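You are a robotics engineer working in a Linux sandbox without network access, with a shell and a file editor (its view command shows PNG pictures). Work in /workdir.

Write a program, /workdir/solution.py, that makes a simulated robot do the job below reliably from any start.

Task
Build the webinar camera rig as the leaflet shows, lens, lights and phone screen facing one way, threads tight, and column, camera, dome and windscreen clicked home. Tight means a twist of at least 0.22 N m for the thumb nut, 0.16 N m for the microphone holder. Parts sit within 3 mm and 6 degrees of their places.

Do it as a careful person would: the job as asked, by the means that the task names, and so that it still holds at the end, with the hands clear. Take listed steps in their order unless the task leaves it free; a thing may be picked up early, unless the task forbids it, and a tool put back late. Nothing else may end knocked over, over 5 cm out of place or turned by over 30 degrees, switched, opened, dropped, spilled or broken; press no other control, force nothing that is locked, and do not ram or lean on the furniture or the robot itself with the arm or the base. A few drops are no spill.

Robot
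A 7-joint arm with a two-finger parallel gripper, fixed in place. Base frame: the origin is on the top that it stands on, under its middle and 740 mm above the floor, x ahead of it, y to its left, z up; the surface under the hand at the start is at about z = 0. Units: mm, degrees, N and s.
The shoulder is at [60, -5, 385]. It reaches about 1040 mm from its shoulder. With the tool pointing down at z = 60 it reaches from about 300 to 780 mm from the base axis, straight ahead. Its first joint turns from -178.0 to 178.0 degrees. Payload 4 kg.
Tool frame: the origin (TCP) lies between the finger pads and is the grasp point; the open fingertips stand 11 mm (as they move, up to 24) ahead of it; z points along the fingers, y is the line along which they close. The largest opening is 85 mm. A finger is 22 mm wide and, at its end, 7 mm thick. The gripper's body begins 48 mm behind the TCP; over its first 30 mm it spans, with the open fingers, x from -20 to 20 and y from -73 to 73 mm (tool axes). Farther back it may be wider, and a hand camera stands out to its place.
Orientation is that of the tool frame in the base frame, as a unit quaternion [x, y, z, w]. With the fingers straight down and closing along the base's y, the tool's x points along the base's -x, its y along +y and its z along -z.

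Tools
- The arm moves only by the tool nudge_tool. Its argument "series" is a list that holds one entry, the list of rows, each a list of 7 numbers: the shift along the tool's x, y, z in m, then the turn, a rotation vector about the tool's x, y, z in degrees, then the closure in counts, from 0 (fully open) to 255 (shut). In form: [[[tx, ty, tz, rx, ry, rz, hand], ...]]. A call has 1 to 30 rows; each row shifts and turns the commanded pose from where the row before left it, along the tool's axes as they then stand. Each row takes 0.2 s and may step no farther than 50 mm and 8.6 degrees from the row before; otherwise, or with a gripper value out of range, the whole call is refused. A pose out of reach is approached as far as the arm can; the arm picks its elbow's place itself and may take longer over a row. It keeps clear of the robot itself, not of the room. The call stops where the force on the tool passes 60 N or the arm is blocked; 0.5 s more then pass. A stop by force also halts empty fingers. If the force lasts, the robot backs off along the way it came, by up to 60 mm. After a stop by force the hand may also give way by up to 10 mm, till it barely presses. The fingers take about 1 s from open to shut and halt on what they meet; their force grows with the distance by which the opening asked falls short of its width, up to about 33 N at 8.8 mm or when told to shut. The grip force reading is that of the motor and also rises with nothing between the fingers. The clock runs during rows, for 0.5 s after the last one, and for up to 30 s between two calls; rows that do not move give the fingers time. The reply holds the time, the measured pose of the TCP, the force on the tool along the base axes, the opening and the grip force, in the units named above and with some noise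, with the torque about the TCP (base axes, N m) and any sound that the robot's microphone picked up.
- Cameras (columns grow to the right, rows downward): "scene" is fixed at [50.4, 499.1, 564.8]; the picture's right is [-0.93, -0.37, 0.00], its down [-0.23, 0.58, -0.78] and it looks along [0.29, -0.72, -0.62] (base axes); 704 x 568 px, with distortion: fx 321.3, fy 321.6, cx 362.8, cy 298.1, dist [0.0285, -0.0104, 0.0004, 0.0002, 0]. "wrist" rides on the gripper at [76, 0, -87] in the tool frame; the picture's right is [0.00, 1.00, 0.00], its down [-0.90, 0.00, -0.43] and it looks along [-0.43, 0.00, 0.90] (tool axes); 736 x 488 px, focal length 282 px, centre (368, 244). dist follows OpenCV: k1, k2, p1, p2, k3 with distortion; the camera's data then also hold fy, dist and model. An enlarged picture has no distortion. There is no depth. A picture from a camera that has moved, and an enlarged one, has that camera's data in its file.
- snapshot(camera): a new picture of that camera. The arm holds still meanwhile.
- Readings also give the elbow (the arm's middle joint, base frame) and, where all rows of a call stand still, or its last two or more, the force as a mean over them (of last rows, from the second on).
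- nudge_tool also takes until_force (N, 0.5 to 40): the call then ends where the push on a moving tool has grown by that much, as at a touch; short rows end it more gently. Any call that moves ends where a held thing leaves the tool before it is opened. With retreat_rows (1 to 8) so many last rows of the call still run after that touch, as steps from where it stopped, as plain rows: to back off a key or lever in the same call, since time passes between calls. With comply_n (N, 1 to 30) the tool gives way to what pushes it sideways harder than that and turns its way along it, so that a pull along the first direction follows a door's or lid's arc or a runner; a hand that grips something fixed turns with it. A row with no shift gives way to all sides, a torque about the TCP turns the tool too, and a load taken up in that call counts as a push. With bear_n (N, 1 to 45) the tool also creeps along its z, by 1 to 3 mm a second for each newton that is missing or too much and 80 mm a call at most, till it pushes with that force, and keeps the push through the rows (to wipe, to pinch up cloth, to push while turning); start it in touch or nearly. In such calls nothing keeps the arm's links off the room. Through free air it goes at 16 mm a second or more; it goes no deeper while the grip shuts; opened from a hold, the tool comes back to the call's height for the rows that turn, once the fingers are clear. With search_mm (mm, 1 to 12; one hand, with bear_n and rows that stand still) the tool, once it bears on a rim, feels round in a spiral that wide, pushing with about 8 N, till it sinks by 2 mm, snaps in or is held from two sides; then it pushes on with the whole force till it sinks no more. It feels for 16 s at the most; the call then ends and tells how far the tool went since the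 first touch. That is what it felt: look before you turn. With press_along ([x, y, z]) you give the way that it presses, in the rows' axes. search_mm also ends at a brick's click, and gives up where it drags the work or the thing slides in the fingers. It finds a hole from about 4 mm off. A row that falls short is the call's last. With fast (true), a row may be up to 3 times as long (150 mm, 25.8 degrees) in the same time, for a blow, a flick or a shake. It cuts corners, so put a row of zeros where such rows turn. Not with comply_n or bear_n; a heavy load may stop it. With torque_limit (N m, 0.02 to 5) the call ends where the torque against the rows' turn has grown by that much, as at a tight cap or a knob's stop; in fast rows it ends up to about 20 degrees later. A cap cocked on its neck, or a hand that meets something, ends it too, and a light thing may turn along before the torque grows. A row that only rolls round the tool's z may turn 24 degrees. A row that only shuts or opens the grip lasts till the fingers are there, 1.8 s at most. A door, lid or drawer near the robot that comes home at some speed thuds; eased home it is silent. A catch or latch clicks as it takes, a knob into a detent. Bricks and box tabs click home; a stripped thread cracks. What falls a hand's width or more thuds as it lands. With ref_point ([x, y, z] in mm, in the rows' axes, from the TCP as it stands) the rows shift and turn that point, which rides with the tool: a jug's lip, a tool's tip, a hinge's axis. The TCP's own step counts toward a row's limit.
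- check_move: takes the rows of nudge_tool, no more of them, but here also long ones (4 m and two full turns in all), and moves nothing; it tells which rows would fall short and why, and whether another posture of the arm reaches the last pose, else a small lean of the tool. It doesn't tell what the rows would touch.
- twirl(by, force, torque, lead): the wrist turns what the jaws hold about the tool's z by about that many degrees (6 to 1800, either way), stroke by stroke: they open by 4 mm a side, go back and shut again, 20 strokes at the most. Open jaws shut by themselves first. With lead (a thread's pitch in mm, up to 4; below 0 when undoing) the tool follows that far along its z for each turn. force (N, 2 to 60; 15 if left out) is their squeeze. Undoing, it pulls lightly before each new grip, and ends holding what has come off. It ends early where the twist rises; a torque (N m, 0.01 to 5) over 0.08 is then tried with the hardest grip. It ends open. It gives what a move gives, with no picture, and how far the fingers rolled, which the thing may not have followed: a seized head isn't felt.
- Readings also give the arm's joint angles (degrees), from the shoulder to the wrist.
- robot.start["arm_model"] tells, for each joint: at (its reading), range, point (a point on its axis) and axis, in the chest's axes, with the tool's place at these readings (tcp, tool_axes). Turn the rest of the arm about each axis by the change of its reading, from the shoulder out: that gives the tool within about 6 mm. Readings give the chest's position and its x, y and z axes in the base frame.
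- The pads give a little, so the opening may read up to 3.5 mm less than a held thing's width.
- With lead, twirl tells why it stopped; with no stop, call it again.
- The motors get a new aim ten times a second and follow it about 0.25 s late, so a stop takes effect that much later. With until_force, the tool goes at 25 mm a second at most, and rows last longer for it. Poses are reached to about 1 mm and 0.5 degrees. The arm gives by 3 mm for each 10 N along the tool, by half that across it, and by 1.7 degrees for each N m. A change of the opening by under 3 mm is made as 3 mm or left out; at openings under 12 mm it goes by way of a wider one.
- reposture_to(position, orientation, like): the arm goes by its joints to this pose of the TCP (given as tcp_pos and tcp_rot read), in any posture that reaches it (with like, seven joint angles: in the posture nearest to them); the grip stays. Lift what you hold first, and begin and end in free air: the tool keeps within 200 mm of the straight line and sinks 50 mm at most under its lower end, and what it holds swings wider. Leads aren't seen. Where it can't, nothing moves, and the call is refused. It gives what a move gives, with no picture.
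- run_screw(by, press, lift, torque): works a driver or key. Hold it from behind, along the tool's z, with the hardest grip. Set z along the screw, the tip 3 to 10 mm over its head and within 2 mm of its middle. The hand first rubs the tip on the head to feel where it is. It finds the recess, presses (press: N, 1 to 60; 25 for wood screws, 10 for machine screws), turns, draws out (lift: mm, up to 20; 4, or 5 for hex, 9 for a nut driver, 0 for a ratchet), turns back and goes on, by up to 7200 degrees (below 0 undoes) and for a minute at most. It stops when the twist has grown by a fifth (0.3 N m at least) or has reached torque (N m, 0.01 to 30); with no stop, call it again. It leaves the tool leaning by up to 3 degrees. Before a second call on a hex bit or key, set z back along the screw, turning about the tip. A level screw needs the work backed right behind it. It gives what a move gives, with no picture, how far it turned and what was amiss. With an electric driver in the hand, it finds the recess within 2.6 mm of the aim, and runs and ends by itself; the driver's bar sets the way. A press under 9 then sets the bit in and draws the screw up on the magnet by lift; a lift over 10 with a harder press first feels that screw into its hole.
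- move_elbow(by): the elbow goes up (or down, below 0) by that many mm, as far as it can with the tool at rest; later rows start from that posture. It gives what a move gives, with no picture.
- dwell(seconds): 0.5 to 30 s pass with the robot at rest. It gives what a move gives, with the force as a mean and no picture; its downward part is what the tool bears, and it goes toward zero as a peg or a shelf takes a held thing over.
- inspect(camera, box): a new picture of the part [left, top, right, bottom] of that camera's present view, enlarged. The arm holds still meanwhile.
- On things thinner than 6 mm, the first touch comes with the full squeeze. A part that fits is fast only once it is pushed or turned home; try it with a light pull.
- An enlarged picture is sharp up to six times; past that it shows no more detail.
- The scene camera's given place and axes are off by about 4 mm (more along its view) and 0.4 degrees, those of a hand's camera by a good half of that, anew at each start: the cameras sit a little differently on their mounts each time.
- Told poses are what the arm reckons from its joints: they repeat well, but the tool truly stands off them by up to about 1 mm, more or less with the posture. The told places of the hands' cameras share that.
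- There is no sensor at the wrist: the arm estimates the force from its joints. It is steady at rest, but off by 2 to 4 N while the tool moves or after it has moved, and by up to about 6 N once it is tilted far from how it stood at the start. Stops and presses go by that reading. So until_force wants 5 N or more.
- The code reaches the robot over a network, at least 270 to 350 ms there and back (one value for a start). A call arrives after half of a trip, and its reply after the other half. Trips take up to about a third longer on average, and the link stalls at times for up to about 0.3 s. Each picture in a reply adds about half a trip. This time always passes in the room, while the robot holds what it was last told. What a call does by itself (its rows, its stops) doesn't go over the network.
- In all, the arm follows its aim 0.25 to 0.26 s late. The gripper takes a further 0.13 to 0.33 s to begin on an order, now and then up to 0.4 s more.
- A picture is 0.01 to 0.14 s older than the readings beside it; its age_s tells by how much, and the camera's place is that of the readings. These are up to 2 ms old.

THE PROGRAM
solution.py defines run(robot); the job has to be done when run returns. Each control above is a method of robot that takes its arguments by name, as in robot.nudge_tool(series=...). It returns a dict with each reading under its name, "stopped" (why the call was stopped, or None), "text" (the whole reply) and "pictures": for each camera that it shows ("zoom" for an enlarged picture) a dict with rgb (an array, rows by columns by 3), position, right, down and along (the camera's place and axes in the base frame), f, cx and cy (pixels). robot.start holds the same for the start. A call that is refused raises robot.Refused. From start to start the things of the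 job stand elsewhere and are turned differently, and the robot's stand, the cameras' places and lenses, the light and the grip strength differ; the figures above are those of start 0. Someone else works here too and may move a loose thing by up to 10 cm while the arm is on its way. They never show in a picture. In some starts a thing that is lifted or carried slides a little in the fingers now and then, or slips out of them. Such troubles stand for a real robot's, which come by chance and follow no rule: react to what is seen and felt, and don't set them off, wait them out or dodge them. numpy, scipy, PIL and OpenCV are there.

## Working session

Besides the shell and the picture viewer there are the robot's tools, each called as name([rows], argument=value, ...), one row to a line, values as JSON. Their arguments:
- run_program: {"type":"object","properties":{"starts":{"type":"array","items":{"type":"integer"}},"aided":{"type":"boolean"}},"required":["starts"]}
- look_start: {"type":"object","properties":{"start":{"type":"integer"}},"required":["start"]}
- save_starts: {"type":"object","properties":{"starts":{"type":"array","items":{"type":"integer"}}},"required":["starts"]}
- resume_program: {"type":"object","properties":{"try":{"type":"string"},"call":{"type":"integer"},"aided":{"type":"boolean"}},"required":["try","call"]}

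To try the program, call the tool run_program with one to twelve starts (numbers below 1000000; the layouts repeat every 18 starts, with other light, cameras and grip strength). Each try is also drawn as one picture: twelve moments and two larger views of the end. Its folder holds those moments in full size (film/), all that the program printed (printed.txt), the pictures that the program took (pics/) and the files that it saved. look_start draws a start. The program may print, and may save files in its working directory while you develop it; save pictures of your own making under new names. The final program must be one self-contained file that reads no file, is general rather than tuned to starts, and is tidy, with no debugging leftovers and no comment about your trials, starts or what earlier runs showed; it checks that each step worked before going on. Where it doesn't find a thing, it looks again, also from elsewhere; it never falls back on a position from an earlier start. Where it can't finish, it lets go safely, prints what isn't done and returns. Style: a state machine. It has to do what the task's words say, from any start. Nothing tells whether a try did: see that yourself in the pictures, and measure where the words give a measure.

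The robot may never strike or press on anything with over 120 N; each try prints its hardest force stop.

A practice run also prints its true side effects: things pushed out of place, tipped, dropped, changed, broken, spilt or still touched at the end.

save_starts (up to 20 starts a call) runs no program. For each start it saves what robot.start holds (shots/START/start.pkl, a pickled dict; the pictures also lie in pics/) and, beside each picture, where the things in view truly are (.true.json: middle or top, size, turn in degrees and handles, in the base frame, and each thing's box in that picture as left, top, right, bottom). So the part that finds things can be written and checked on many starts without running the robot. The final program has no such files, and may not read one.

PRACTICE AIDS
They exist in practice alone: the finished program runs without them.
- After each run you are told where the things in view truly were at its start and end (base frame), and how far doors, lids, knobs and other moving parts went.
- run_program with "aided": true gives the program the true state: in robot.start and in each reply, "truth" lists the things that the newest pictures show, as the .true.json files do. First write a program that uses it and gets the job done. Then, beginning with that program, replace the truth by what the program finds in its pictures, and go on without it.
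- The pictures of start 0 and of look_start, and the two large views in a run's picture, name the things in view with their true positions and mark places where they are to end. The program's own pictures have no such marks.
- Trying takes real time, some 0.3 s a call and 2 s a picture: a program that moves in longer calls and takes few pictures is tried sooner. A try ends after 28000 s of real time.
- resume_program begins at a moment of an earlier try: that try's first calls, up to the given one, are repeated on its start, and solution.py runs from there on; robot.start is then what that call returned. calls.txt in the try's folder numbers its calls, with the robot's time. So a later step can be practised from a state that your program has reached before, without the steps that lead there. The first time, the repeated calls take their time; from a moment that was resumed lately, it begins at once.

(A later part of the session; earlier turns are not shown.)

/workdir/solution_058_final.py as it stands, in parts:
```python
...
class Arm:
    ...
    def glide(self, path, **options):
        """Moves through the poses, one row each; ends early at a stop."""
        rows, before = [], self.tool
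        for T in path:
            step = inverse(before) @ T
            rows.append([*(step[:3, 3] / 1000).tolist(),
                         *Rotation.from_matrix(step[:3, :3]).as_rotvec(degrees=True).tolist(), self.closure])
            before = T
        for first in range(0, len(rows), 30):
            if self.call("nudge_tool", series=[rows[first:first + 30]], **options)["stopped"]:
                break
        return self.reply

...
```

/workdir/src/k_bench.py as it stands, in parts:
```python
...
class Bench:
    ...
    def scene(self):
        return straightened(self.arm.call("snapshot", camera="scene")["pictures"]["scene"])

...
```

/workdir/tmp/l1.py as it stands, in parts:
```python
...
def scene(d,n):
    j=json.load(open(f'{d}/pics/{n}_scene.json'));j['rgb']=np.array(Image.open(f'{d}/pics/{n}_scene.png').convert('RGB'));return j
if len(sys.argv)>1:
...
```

View /workdir/tmp/ends059.png

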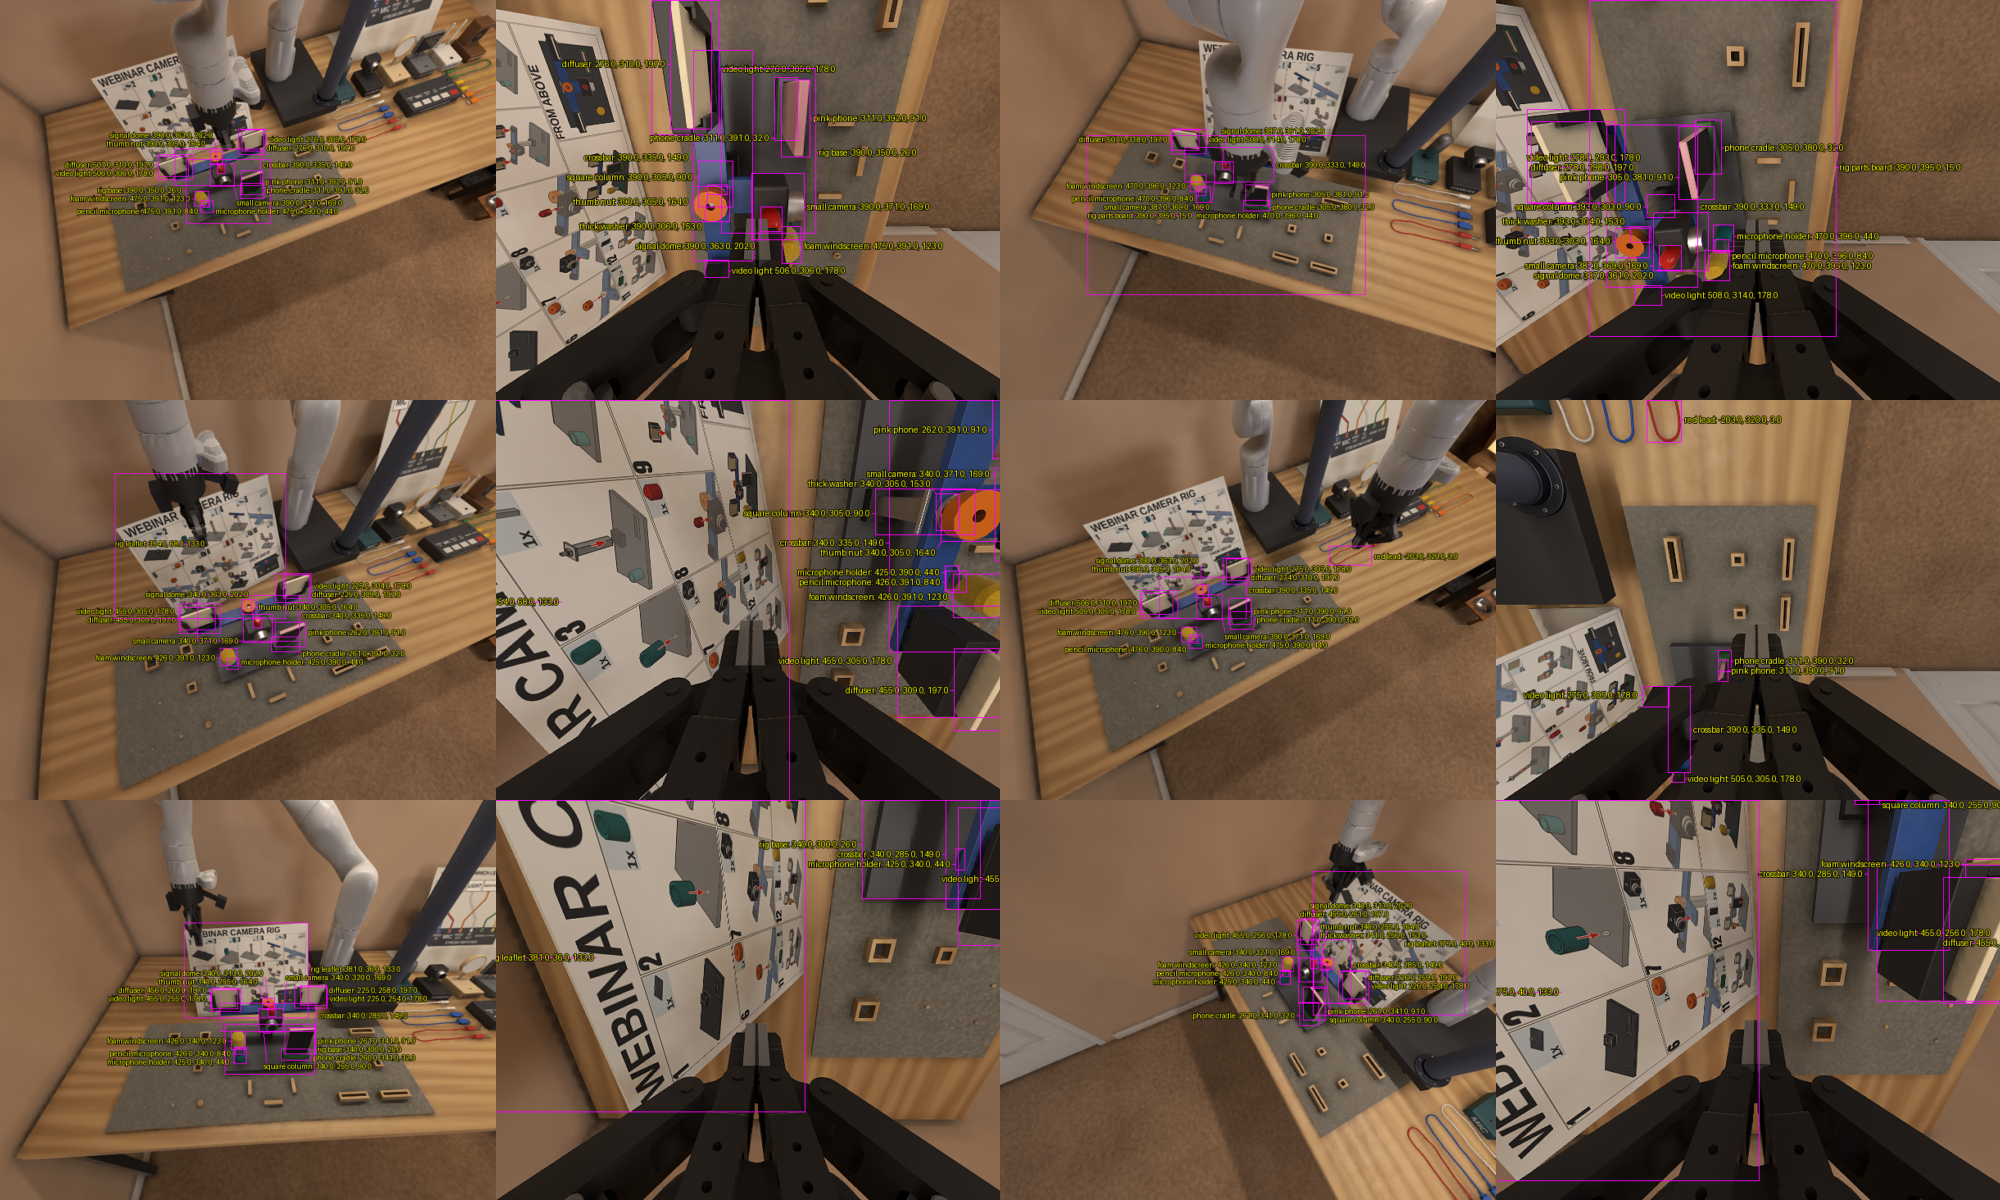

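View /workdir/tmp/last059.png

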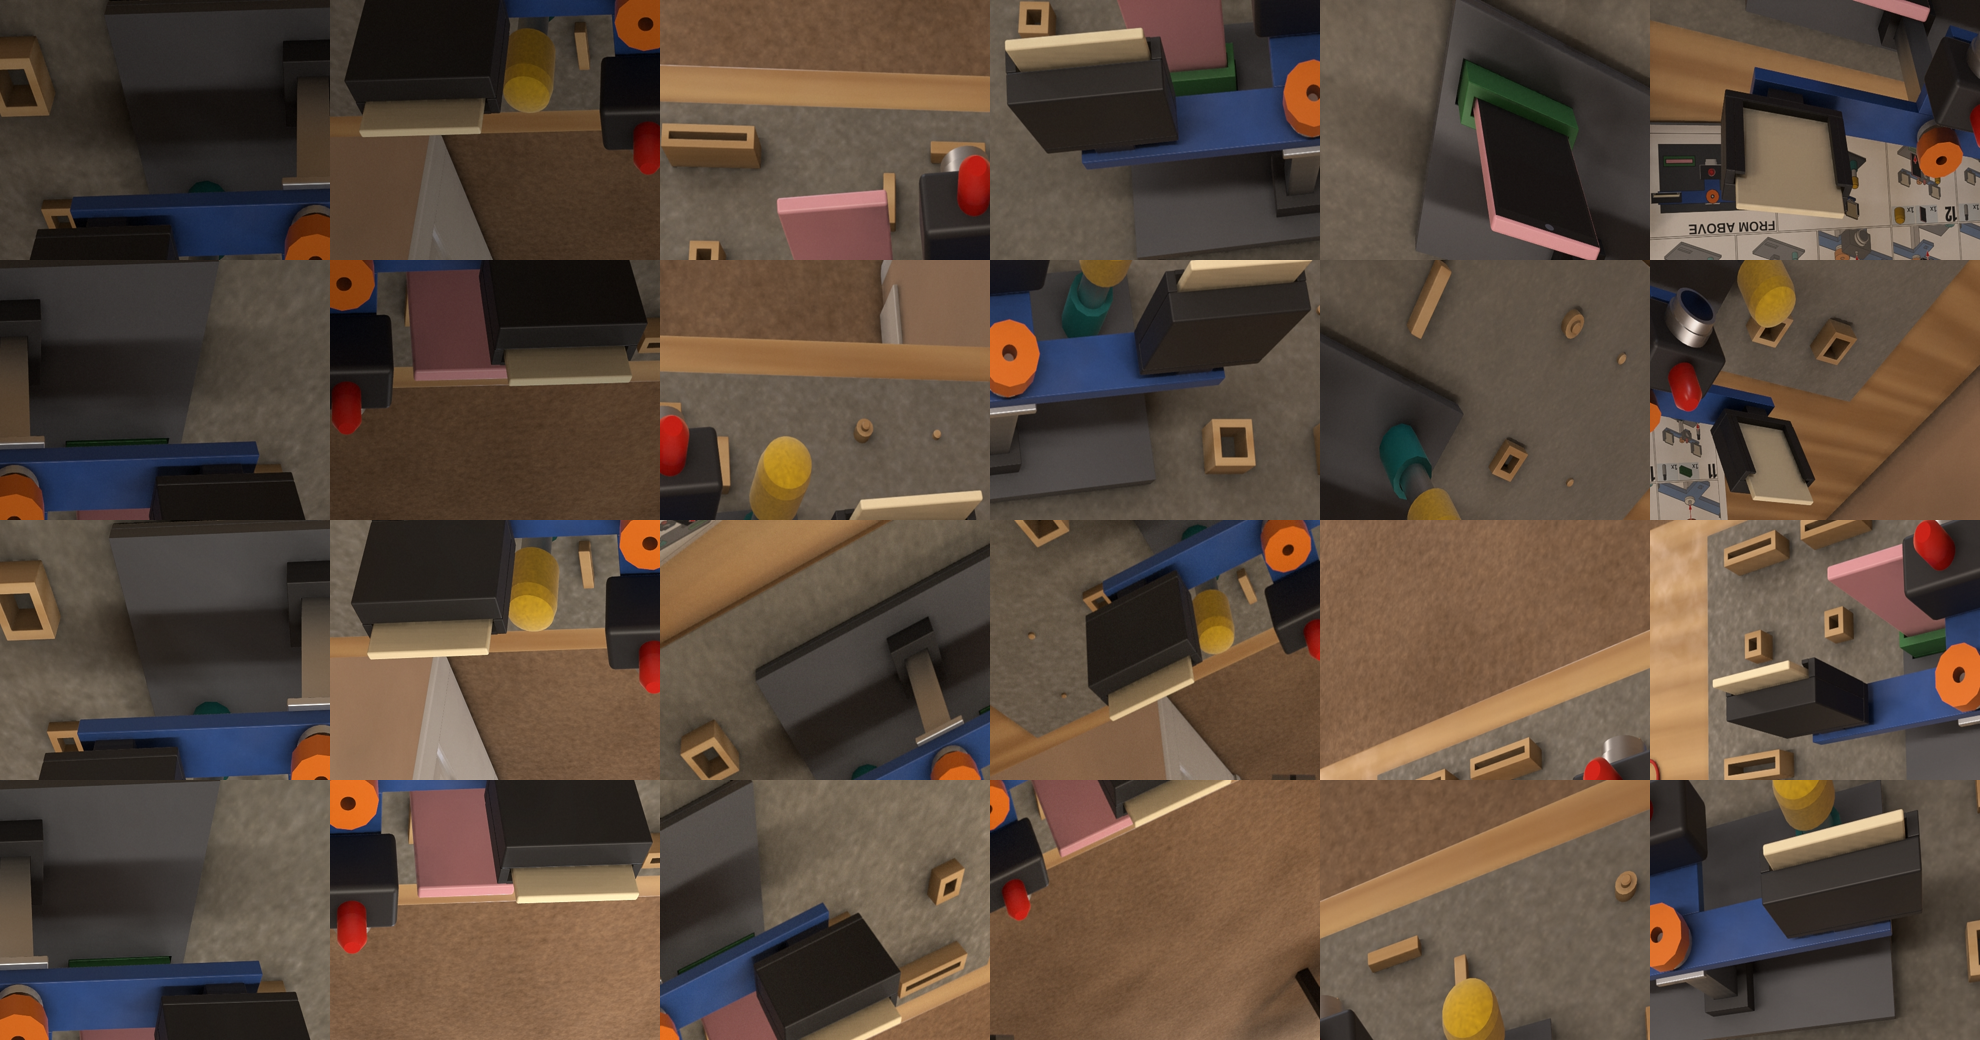

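```bash
cd /workdir; awk '{print $1,$2,$4}' runs/059_start89/calls.txt | sed -n 60,260p | sed 's/nudge_tool/n/;s/inspect/i/;s/snapshot/S/' | tr '\n' '|' ; echo; ls runs/059_start89/pics | grep png | sed 's/_zoom.png//;s/_scene.png/S/' | head -150 | tr '\n' ' '; cat src/j_finding.py | sed -n 1,180p
```

```text
60 122.1 n|61 123.4 n|62 124.4 n|63 125.4 n|64 191.3 twirl|65 228.8 twirl|66 230.2 n|67 231.7 n|68 232.0 i|69 232.5 i|70 234.9 n|71 235.2 i|72 235.7 i|73 241.3 n|74 241.6 i|75 244.8 n|76 245.1 i|77 250.5 n|78 250.8 i|79 254.7 S|80 257.4 n|81 257.7 i|82 258.2 i|83 260.6 n|84 260.9 i|85 261.3 i|86 264.8 n|87 265.1 i|88 265.5 i|89 272.7 n|90 273.0 i|91 275.8 n|92 276.1 i|93 281.6 n|94 281.8 i|95 285.5 S|96 288.3 n|97 288.6 i|98 289.0 i|99 291.6 n|100 291.9 i|101 292.4 i|102 295.4 n|103 295.7 i|104 296.2 i|105 303.7 n|106 304.0 i|107 306.4 n|108 306.7 i|109 309.1 S|110 312.6 n|111 312.9 i|112 313.4 i|113 315.8 n|114 316.1 i|115 316.6 i|116 318.9 n|117 319.2 i|118 319.7 i|119 322.7 n|120 323.0 i|121 323.5 i|122 325.9 n|123 326.2 i|124 326.6 i|125 329.9 n|126 330.1 i|127 330.6 i|128 333.2 n|129 333.5 i|130 334.0 i|131 339.8 n|132 340.1 i|133 340.6 i|134 353.3 n|135 353.6 i|136 356.6 n|137 356.9 i|138 361.2 n|139 361.5 i|140 365.2 S|141 368.2 n|142 368.5 i|143 368.9 i|144 371.4 n|145 371.6 i|146 372.1 i|147 376.3 n|148 376.6 i|149 377.1 i|150 384.2 n|151 384.5 i|152 384.9 i|153 387.3 n|154 387.6 i|155 388.1 i|156 393.9 n|157 394.2 i|158 394.7 i|159 400.3 n|160 400.6 i|161 401.0 i|162 403.5 n|163 403.8 i|164 404.2 i|165 407.4 n|166 407.8 i|167 408.2 i|168 410.9 n|169 411.1 i|170 411.6 i|171 419.1 reposture_to|172 420.7 n|173 420.9 i|174 421.4 i|175 433.9 n|176 434.2 i|177 436.6 n|178 436.9 i|179 441.5 n|180 441.8 i|181 444.6 S|182 447.1 n|183 447.4 i|184 447.8 i|185 450.4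 n|186 450.7 i|187 451.2 i|188 454.8 n|189 455.1 i|190 455.6 i|191 463.1 n|192 463.4 i|193 463.8 i|194 467.4 n|195 467.7 i|196 468.2 i|197 472.6 n|198 472.9 i|199 473.3 i|200 475.9 n|201 476.2 i|202 476.7 i|203 479.3 n|204 479.6 i|205 482.4 n|206 482.6 i|207 483.1 i|208 485.5 n|209 485.8 i|210 486.2 i|211 490.1 n|212 490.3 i|213 490.8 i|214 500.7 n|215 501.0 i|216 503.6 n|217 503.9 i|218 505.4 S|219 511.7 n|220 515.5 n|221 515.8 i|222 517.2 n|223 518.9 n|224 520.5 n|225 522.5 n|226 522.8 i|227 527.3 n|228 527.5 i|229 529.2 n|230 530.2 n|231 531.2 n|232 533.6 n|233 535.0 n|234 536.5 n|235 539.4 n|236 539.7 i|237 542.0 n|238 542.3 i|239 544.0 S|240 545.9 n|241 549.8 n|242 550.1 i|243 551.5 n|244 553.2 n|245 554.8 n|246 556.8 n|247 557.1 i|248 560.4 n|249 563.7 reposture_to|250 566.5 reposture_to|251 570.9 reposture_to|252 572.5 n|253 572.8 i|254 573.2 i|255 574.6 n|256 575.6 n|257 576.6 n|258 580.2 n|259 584.0 n|260 585.0 n|
000S 000_wrist.png 003 004 006 007 010 011 012S 014 015 018 019 020S 022 025 026 028 029 032 033 034S 037 039 040S 044 050 053 054 062 063 066 067 082 083 085 086 089 091 093 094S 096 097 099 100 102 103 106 108 110 111S 113 114 116 117 119 120 123 125 126S 128 129 131 132 134 135 137 138 141 142 144 145 147 148 150 151 154 156 158 159S 161 162 164 165 167 168 170 172 174 175 177 178 180 181 183 184 187 188 190 191 194 195 198 200 202 203S 205 206 208 209 211 212 214 215 217 218 221 222 224 225 227 229 230 232 233 235 236 239 241 242S 245 250 252 261 263 264S 267 272 280 282 291 292 294 295 296S 299 304 306 307 314 # ----------------------------------------------------------- finding things

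def tilts(*degrees):
    return [np.array([np.sin(a), 0, np.cos(a)]) for a in np.radians(degrees)]


ANY_WAY_UP = [X, -X, Y, -Y, Z, -Z, *sphere_points(30)]
# For each kind: the paint that gives it away, and its directions that may point up when it lies about.
CLUES = {
    "holder": ("teal", tilts(0, 25, 90, 155, 180)), "column": (None, tilts(0, 86)),
    "crossbar": ("blue", [Z, -Z]), "washer": ("white", tilts(0, 25, 90)), "nut": ("orange", tilts(0, 25, 90)),
    "camera": ("black", ANY_WAY_UP), "dome": ("red", tilts(0, 70, 90, 110, 180)), "light": ("black", ANY_WAY_UP),
    "diffuser": ("cream", [Z, Y, X]), "cradle": ("green", ANY_WAY_UP), "microphone": (None, tilts(0, 70, 90, 105, 180)),
    "phone": (None, [Z, Y, -Y]), "windscreen": ("yellow", tilts(0, 25, 70, 90, 110, 180)),
}
LOOK_ALIKES = {"holder": shift(z=40) @ turn(X, 180), "cradle": shift(z=34) @ turn(X, 180),
               "camera": shift(z=58) @ turn(Y, 180), "light": turn(Z, 180), "phone": turn(Z, 180)}
FAR_TO_COARSE = [(9, 9), (9, 7), (6, 6), (6, 4), (4, 4), (4, 3)]
COARSE_TO_FINE = [(4, 5), (4, 4), (2.5, 3), (2.5, 3), (2.5, 2), (1.5, 2), (1.5, 1.5), (1.5, 1)]
FINE = [(1.5, 2), (1.5, 1.5), (1.5, 1), (0.8, 1), (0.8, 0.7), (0.8, 0.5), (0.8, 0.3)]


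class Relief:
    """A height map of the desk with the known things on it."""

    CELL, CORNER, SIZE = 2.0, np.array([-600, -300]), (300, 600)

    def __init__(self, board, things):
        self.to_board = inverse(board)
        heights = np.zeros(self.SIZE, np.float32)
        for shape, T in [(MAT, board), *things]:
            own = np.zeros_like(heights)
            points = apply(self.to_board @ T, shape.cloud)
            cells = ((points[:, :2] - self.CORNER) / self.CELL).round().astype(int)
            cells = np.clip(cells, 0, np.array(self.SIZE[::-1]) - 1)
            np.maximum.at(own, (cells[:, 1], cells[:, 0]), points[:, 2])
            span = int(shape.skin_gap / self.CELL) + 2 | 1
            heights = np.maximum(heights, cv2.morphologyEx(own, cv2.MORPH_CLOSE, np.ones((span, span))))
        self.low, self.high = cv2.erode(heights, np.ones((3, 3))), cv2.dilate(heights, np.ones((3, 3)))

    def under(self, points, heights):
        cells = (apply(self.to_board, points)[..., :2] - self.CORNER) / self.CELL
        return sample(heights, cells)

    def rest(self, shape, turns, spots, most):
        """Up to so many poses that are turned so, have their middles over the spots, and lie on what is there."""
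        turns = moved(turns, -apply(turns, shape.middle[None])[:, 0] * (1, 1, 0))
        points = apply(turns, shape.edge[::len(shape.edge) // 40 + 1])
        random, found = np.random.default_rng(0), []
        for spot in spots * (1, 1, 0):
            pick = random.permutation(len(turns))[:most // len(spots) + 1]
            heights = np.max(self.under(points[pick] + spot, self.low) - points[pick, :, 2], 1)
            found.append(moved(turns[pick], spot + heights[:, None] * Z))
        return np.concatenate(found)

    def misfit(self, shape, poses):
        """A penalty for poses that sink into what is there, or float over it."""
        points = apply(poses, shape.edge[::len(shape.edge) // 70 + 1])
        sunk = np.clip(self.under(points, self.low) - points[..., 2] - 1.5, 0, 10).mean(1)
        points = np.hstack([points, apply(poses, shape.middle + CORNERS * np.minimum(shape.high - shape.middle, 7))])
        afloat = np.clip((points[..., 2] - self.under(points, self.high)).min(1) - 3, 0, 15)
        return 0.25 * sunk + 0.015 * afloat


def mat_grey(view, board, usual):
    """The mat's colour in a view, which tells its exposure and its cast."""
    pixels = np.dstack(np.meshgrid(*(np.arange(6, n, 12) for n in view.size))).reshape(-1, 2)
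    pixels = pixels[view.free[pixels[:, 1], pixels[:, 0]] > 0]
    tones = np.log(cv2.blur(view.rgb, (5, 5))[pixels[:, 1], pixels[:, 0]] + 4.0)
    spots = np.abs(apply(inverse(board @ shift(0, 45)), view.on_plane(pixels, BOARD_TOP))[:, :2])
    on_mat = np.all(np.abs(apply(inverse(board), view.on_plane(pixels, BOARD_TOP))[:, :2]) < BOARD_HALF, 1)
    on_mat &= np.any(spots > (140, 90), 1)
    casts = tones - tones.mean(1, keepdims=True)
    if usual is not None:
        on_mat &= np.linalg.norm(casts - usual, axis=1) < 0.08
    if on_mat.sum() < 150:
        return (USUAL_CAST if usual is None else usual) + np.percentile(tones.mean(1), 55)
    return np.median(casts[on_mat], 0) + np.percentile(tones[on_mat].mean(1), 60)


USUAL_CAST = np.array([0.13, 0.0, -0.13])


def votes_for(paint, points, evidence):
    """How much the views speak for the paint at each point."""
    votes = shown = 0
    for e in evidence:
        local = apply(inverse(e.view.camera), points)
        flat = (local[:, :2] / np.maximum(local[:, 2:], 1)).T[:, :, None].astype(np.float32)
        reads = np.hstack([[e.read((paint,), 4, part), e.read("open", 0, part)] for part in np.array_split(flat, 8, 1)])
        votes, shown = votes + (reads[0] * reads[1])[:, 0], shown + reads[1, :, 0]
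    return votes / (shown + 0.7)


def resting_poses(kind, evidence, relief, spots):
    """Poses in which a part could lie at the spots that show its paint, the likeliest first."""
    shape, (paint, ups) = SHAPES[kind], CLUES[kind]
    spots = np.column_stack([spots[:, :2], relief.under(spots[None], relief.low)[0]])
    spots[(spots[:, 2] > 24) & (spots[:, 2] < 140), 2] = 24
    if paint:
        middles = spots + Z * np.clip(np.min(shape.high - shape.low) / 1.5, 0, 22)
        votes = votes_for(paint, middles, evidence)
        if kind == "light":
            votes = np.maximum(votes, votes_for("lamp", middles, evidence) - 0.3)
        spots = spots[np.argsort(-votes)[:int(shape.radius ** 2 / (3 if paint == "black" else 12)) + 25]]
    turns = standings(ups, np.clip(700 / shape.radius, 9, 24), shape.round)
    poses = relief.rest(shape, turns, spots, 160000)
    return poses[np.argsort(-scores(shape, poses, evidence, 4, stride=3))[:12000]]


def search(kind, evidence, relief, spots, seeds=(), blockers=()):
    """The likeliest pose of a part that rests at one of the spots, and its agreement with the pictures."""
    def rate(tried, blur):
        return scores(shape, tried, evidence, blur) - relief.misfit(shape, tried) + 0.02 * tried[:, 2, 2]

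    shape, poses = SHAPES[kind], resting_poses(kind, evidence, relief, spots)
    upright, apart = poses[:, 2, 2] > 0.95, 0.2 * shape.radius
    groups = [(poses[upright][:1000], 8), (poses[~upright][:4000], 28)]
    poses = [distinct(shape, group, rate(group, 4), count, 1.5 * apart) for group, count in groups if len(group)]
    poses, merits = evolve(shape, np.concatenate(poses), rate, COARSE_TO_FINE)
    poses, merits = evolve(shape, np.array([*distinct(shape, poses, merits, 8, apart), *seeds]), rate, FINE)
    rivals = [*distinct(shape, poses, merits, 3, apart), *half_turns(shape, poses[merits.argmax()]) * 2]
    poses, merits = evolve(shape, np.array(rivals), rate, COARSE_TO_FINE[2:5] + FINE)
    close = merits > merits.max() - 0.4
    rivals = distinct(shape, poses[close], merits[close], 6, apart)
    views, prior = [e.view for e in evidence], leeway(1.5, 4)
    fits = np.array([refine(shape, T, views, reaches, prior, blockers=blockers, most=200)
                     for T in (*rivals, *seeds, *levelled(shape, rivals[:3])) for reaches in ((1.5, 1), (3, 2, 1))])
    explained, lengths = accounts(shape, fits, views, blockers)
    merits = supports(shape, fits, views, blockers) + 0.25 * rate(fits, 1.5) + 0.6 * explained / (lengths.mean() + 10)
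    T = right_way_round(kind, fits[merits.argmax()], evidence, blockers)[0]
    T = refine(shape, T, views, (1, 0.7), prior, blockers=blockers)
    return T, agreement(shape, T, views, blockers)


def levelled(shape, poses):
    """Those of the poses that lean a little, set level."""
    for T in poses:
        up = max([*T[:3, :3].T, *-T[:3, :3].T], key=lambda axis: axis[2])
        if 2 < angle(up, Z) < 15:
            yield turned_about(T, apply(T, shape.middle), swing(up, Z))


def half_turns(shape, T):
    """The poses that look much like this one."""
    centre = pose(None, shape.skin.mean(0))
    return [T @ centre @ turn(axis, 180) @ inverse(centre) for axis in ([X] if shape.round else [X, Y, Z])]


def pink_back(T, evidence):
    """How much the views speak for a phone's pink back being on the side where a pose has it."""
    merit = 0
    for e in evidence:
        side = unit(apply(inverse(T), e.view.eye) - SHAPES["phone"].middle)[1]
        face = apply(T, list(itertools.product((-20, 0, 20), [4.4 * np.sign(side)], (45, 60, 75, 90, 105))))
        merit += np.clip(side, -0.3, 0.3) * votes_for("pink", face, [e]).mean()
    return merit


def right_way_round(kind, T, evidence, blockers):
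    """The pose or its look-alike, whichever the pictures speak for, and whether they leave no doubt of that."""
    if kind not in LOOK_ALIKES:
        return T, True
    shape, twin = SHAPES[kind], T @ LOOK_ALIKES[kind]
    if kind == "phone":
        lead = pink_back(T, evidence)
    else:
        lead = np.subtract(*supports(shape, (T, twin), [e.view for e in evidence], blockers))
    return T if lead > -0.02 else twin, abs(lead) > 0.05


def straightened(picture):
    """A picture of the fixed camera as a view without distortion."""
    if "dist" in picture:
        lens, plain = (np.array([[picture["f"], 0, picture["cx"] - 0.5], [0, fy, picture["cy"] - 0.5], [0, 0, 1]])
                       for fy in (picture["fy"], picture["f"]))
        picture = dict(picture, rgb=cv2.undistort(picture["rgb"], lens, np.array(picture["dist"], float), None, plain))
    return View(picture, None, None, Mount())
```

```bash
cd /workdir; python3 - <<'EOF'
from PIL import Image, ImageDraw
ns=[89,91,93,106,108,110,123,125,154,156,158,198,200,202,239,241]
W=Image.new('RGB',(4*490,4*325))
for i,n in enumerate(ns):
    m=Image.open(f'runs/059_start89/pics/{n:03d}_zoom.png').convert('RGB').resize((490,325))
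    ImageDraw.Draw(m).text((4,4),str(n),fill=(255,255,0))
    W.paste(m,((i%4)*490,(i//4)*325))
W.save('tmp/m89.png')
EOF
```

```text
(no output)
```

View /workdir/tmp/m89.png

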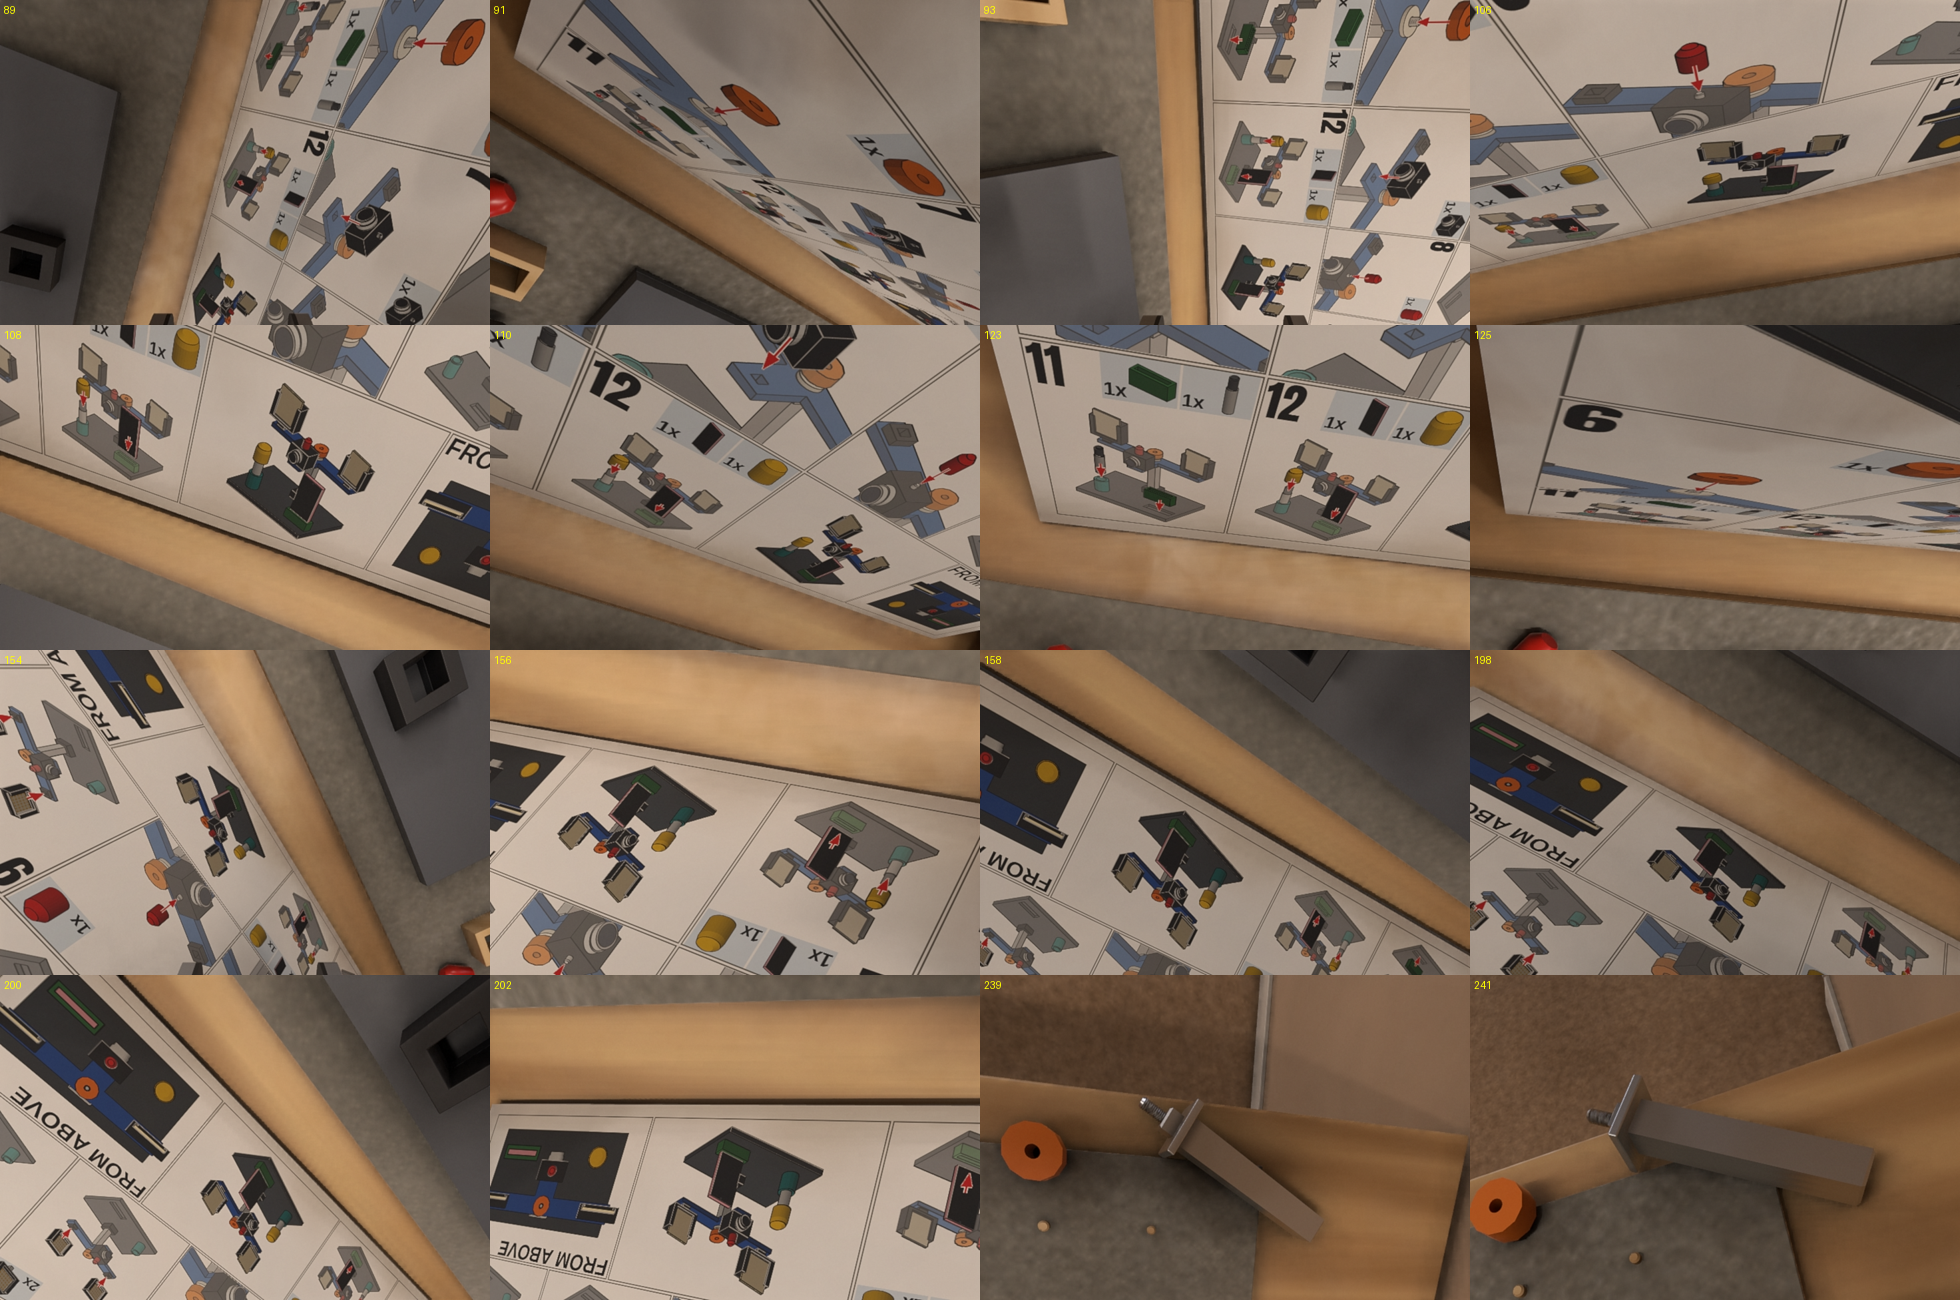

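```bash
cd /workdir; grep -n "lose()\|last_seen\|dead_ends" solution.py; for r in 059_start83 059_start89; do echo $r; awk '{print $1,$2,$4}' runs/$r/calls.txt | tail -150 | sed 's/nudge_tool/n/;s/inspect/i/;s/snapshot/S/' | tr '\n' '|' ; echo; done; python3 - <<'EOF'
from PIL import Image, ImageDraw
import glob,os
for r in ('059_start83','059_start89'):
    fs=sorted(glob.glob(f'runs/{r}/pics/*_zoom.png'),key=lambda f:int(os.path.basename(f).split('_')[0]))[-66:-12]
    W=Image.new('RGB',(9*220,6*146))
    for i,f in enumerate(fs):
        m=Image.open(f).convert('RGB').resize((220,146))
        ImageDraw.Draw(m).text((4,4),os.path.basename(f)[:3],fill=(255,0,255))
        W.paste(m,((i%9)*220,(i//9)*146))
    W.save(f'tmp/w{r[-2:]}.png')
a,b=Image.open('tmp/w83.png'),Image.open('tmp/w89.png')
W=Image.new('RGB',(a.width,2*a.height+10)); W.paste(a,(0,0)); W.paste(b,(0,a.height+10)); W.save('tmp/w8389.png')
EOF
```

```text
1794:        self.last_seen, self.searches, self.dead_ends = None, 0, []
1813:        self.pose, self.last_seen = None, self.middle
1921:                if thing.last_seen is not None and thing.searches % 2:
1922:                    spots = spots[np.linalg.norm((spots - thing.last_seen)[:, :2], axis=1) > 30]
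1974:                thing.lose()
2056:        if thing.last_seen is not None and thing.searches % 3:
2057:            room, near, views = self.room(), np.r_[thing.last_seen[:2], 20], []
2451:        self.part.dead_ends.append(self.part.pose)
2457:        rests = [rest for rest in rests if not any(alike(kind, rest.T, T) for T in self.part.dead_ends)]
2632:        self.part.last_seen = apply(self.in_hand(), self.part.shape.middle)
2645:        evidence = self.bench.evidence([view], self.part.last_seen)[0]
059_start83
647 1469.1 S|648 1480.5 n|649 1483.5 n|650 1483.8 i|651 1485.4 n|652 1487.5 n|653 1489.2 n|654 1491.4 n|655 1491.8 i|656 1499.2 n|657 1499.6 i|658 1501.5 n|659 1502.5 n|660 1503.6 n|661 1506.3 n|662 1508.2 n|663 1509.8 n|664 1511.8 n|665 1512.2 i|666 1514.7 n|667 1515.1 i|668 1516.5 S|669 1521.7 n|670 1528.7 n|671 1530.0 n|672 1530.4 i|673 1531.9 n|674 1533.7 n|675 1535.3 n|676 1537.5 n|677 1537.9 i|678 1544.4 n|679 1544.8 i|680 1545.3 i|681 1546.9 n|682 1547.9 n|683 1549.0 n|684 1550.5 n|685 1552.9 n|686 1555.0 n|687 1556.7 n|688 1558.5 n|689 1561.2 n|690 1562.5 n|691 1564.3 n|692 1569.2 n|693 1570.9 n|694 1571.3 i|695 1571.8 i|696 1574.9 n|697 1575.3 i|698 1575.9 i|699 1579.1 n|700 1579.4 i|701 1580.0 i|702 1583.3 n|703 1583.8 i|704 1587.1 n|705 1587.5 i|706 1589.2 S|707 1592.4 n|708 1592.8 i|709 1593.3 i|710 1596.2 n|711 1596.6 i|712 1597.2 i|713 1600.8 n|714 1601.2 i|715 1601.8 i|716 1607.8 n|717 1608.1 i|718 1610.6 n|719 1611.0 i|720 1612.5 S|721 1631.7 n|722 1634.6 n|723 1635.0 i|724 1636.5 n|725 1638.2 n|726 1640.1 n|727 1642.4 n|728 1642.8 i|729 1648.5 n|730 1649.0 i|731 1650.4 n|732 1651.5 n|733 1652.6 n|734 1655.4 n|735 1657.1 n|736 1658.7 n|737 1660.5 n|738 1660.9 i|739 1663.4 n|740 1663.7 i|741 1665.1 S|742 1671.2 n|743 1675.8 n|744 1676.2 i|745 1677.7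 n|746 1679.5 n|747 1681.2 n|748 1683.5 n|749 1683.8 i|750 1690.9 n|751 1691.3 i|752 1691.8 i|753 1693.8 n|754 1694.8 n|755 1695.9 n|756 1696.3 i|757 1696.8 i|758 1698.5 n|759 1699.7 n|760 1700.8 n|761 1701.1 i|762 1701.6 i|763 1703.2 n|764 1704.3 n|765 1705.3 n|766 1707.1 n|767 1709.6 n|768 1711.5 n|769 1713.2 n|770 1715.1 n|771 1717.4 n|772 1718.7 n|773 1720.4 n|774 1725.2 n|775 1726.9 n|776 1727.2 i|777 1727.8 i|778 1731.6 n|779 1732.0 i|780 1732.6 i|781 1735.8 n|782 1736.2 i|783 1736.8 i|784 1737.4 i|785 1737.9 i|786 1740.7 n|787 1741.0 i|788 1741.6 i|789 1742.1 i|790 1742.6 i|791 1746.6 n|792 1747.0 i|793 1747.6 i|794 1748.1 i|795 1748.6 i|796 1753.7 n|
059_start89
607 1429.7 n|608 1431.1 n|609 1431.4 i|610 1431.8 i|611 1433.3 n|612 1434.3 n|613 1435.3 n|614 1439.0 n|615 1440.4 n|616 1442.0 n|617 1442.3 i|618 1442.7 i|619 1446.4 n|620 1446.7 i|621 1447.1 i|622 1448.2 S|623 1451.4 n|624 1457.2 n|625 1457.4 i|626 1458.8 n|627 1460.5 n|628 1462.8 n|629 1464.8 n|630 1465.1 i|631 1468.6 n|632 1468.9 i|633 1469.3 i|634 1470.8 n|635 1471.8 n|636 1472.8 n|637 1476.4 n|638 1477.8 n|639 1479.4 n|640 1479.7 i|641 1480.1 i|642 1482.8 n|643 1483.1 i|644 1483.5 i|645 1488.4 n|646 1488.7 i|647 1491.3 n|648 1491.6 i|649 1492.8 S|650 1499.5 n|651 1504.1 n|652 1504.4 i|653 1505.8 n|654 1507.5 n|655 1509.2 n|656 1511.2 n|657 1511.6 i|658 1515.5 n|659 1515.8 i|660 1516.3 i|661 1518.1 n|662 1519.1 n|663 1520.1 n|664 1521.9 n|665 1524.2 n|666 1526.7 n|667 1528.3 n|668 1529.8 n|669 1531.3 n|670 1532.5 n|671 1534.2 n|672 1538.9 n|673 1540.5 n|674 1540.8 i|675 1541.3 i|676 1544.1 n|677 1544.4 i|678 1544.8 i|679 1548.2 n|680 1548.5 i|681 1548.9 i|682 1551.9 n|683 1552.2 i|684 1554.8 n|685 1555.1 i|686 1556.7 S|687 1559.7 n|688 1560.0 i|689 1560.4 i|690 1563.0 n|691 1563.3 i|692 1563.8 i|693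 1567.2 n|694 1567.5 i|695 1574.7 n|696 1575.0 i|697 1577.6 n|698 1577.9 i|699 1579.3 S|700 1586.0 n|701 1590.2 n|702 1603.1 reposture_to|703 1605.5 n|704 1605.8 i|705 1607.2 n|706 1609.0 n|707 1611.9 n|708 1613.9 n|709 1614.2 i|710 1620.8 n|711 1621.1 i|712 1621.5 i|713 1623.2 n|714 1624.2 n|715 1625.2 n|716 1625.5 i|717 1625.9 i|718 1627.4 n|719 1628.3 n|720 1629.3 n|721 1629.6 i|722 1630.1 i|723 1631.5 n|724 1632.5 n|725 1633.5 n|726 1635.2 n|727 1637.6 n|728 1639.6 n|729 1641.2 n|730 1643.0 n|731 1645.6 n|732 1646.8 n|733 1648.5 n|734 1653.3 n|735 1654.9 n|736 1655.2 i|737 1655.6 i|738 1659.5 n|739 1659.8 i|740 1660.2 i|741 1663.2 n|742 1663.5 i|743 1664.0 i|744 1664.4 i|745 1664.9 i|746 1668.2 n|747 1668.5 i|748 1669.0 i|749 1669.4 i|750 1669.9 i|751 1673.8 n|752 1674.1 i|753 1674.5 i|754 1675.0 i|755 1675.4 i|756 1680.6 n|
```

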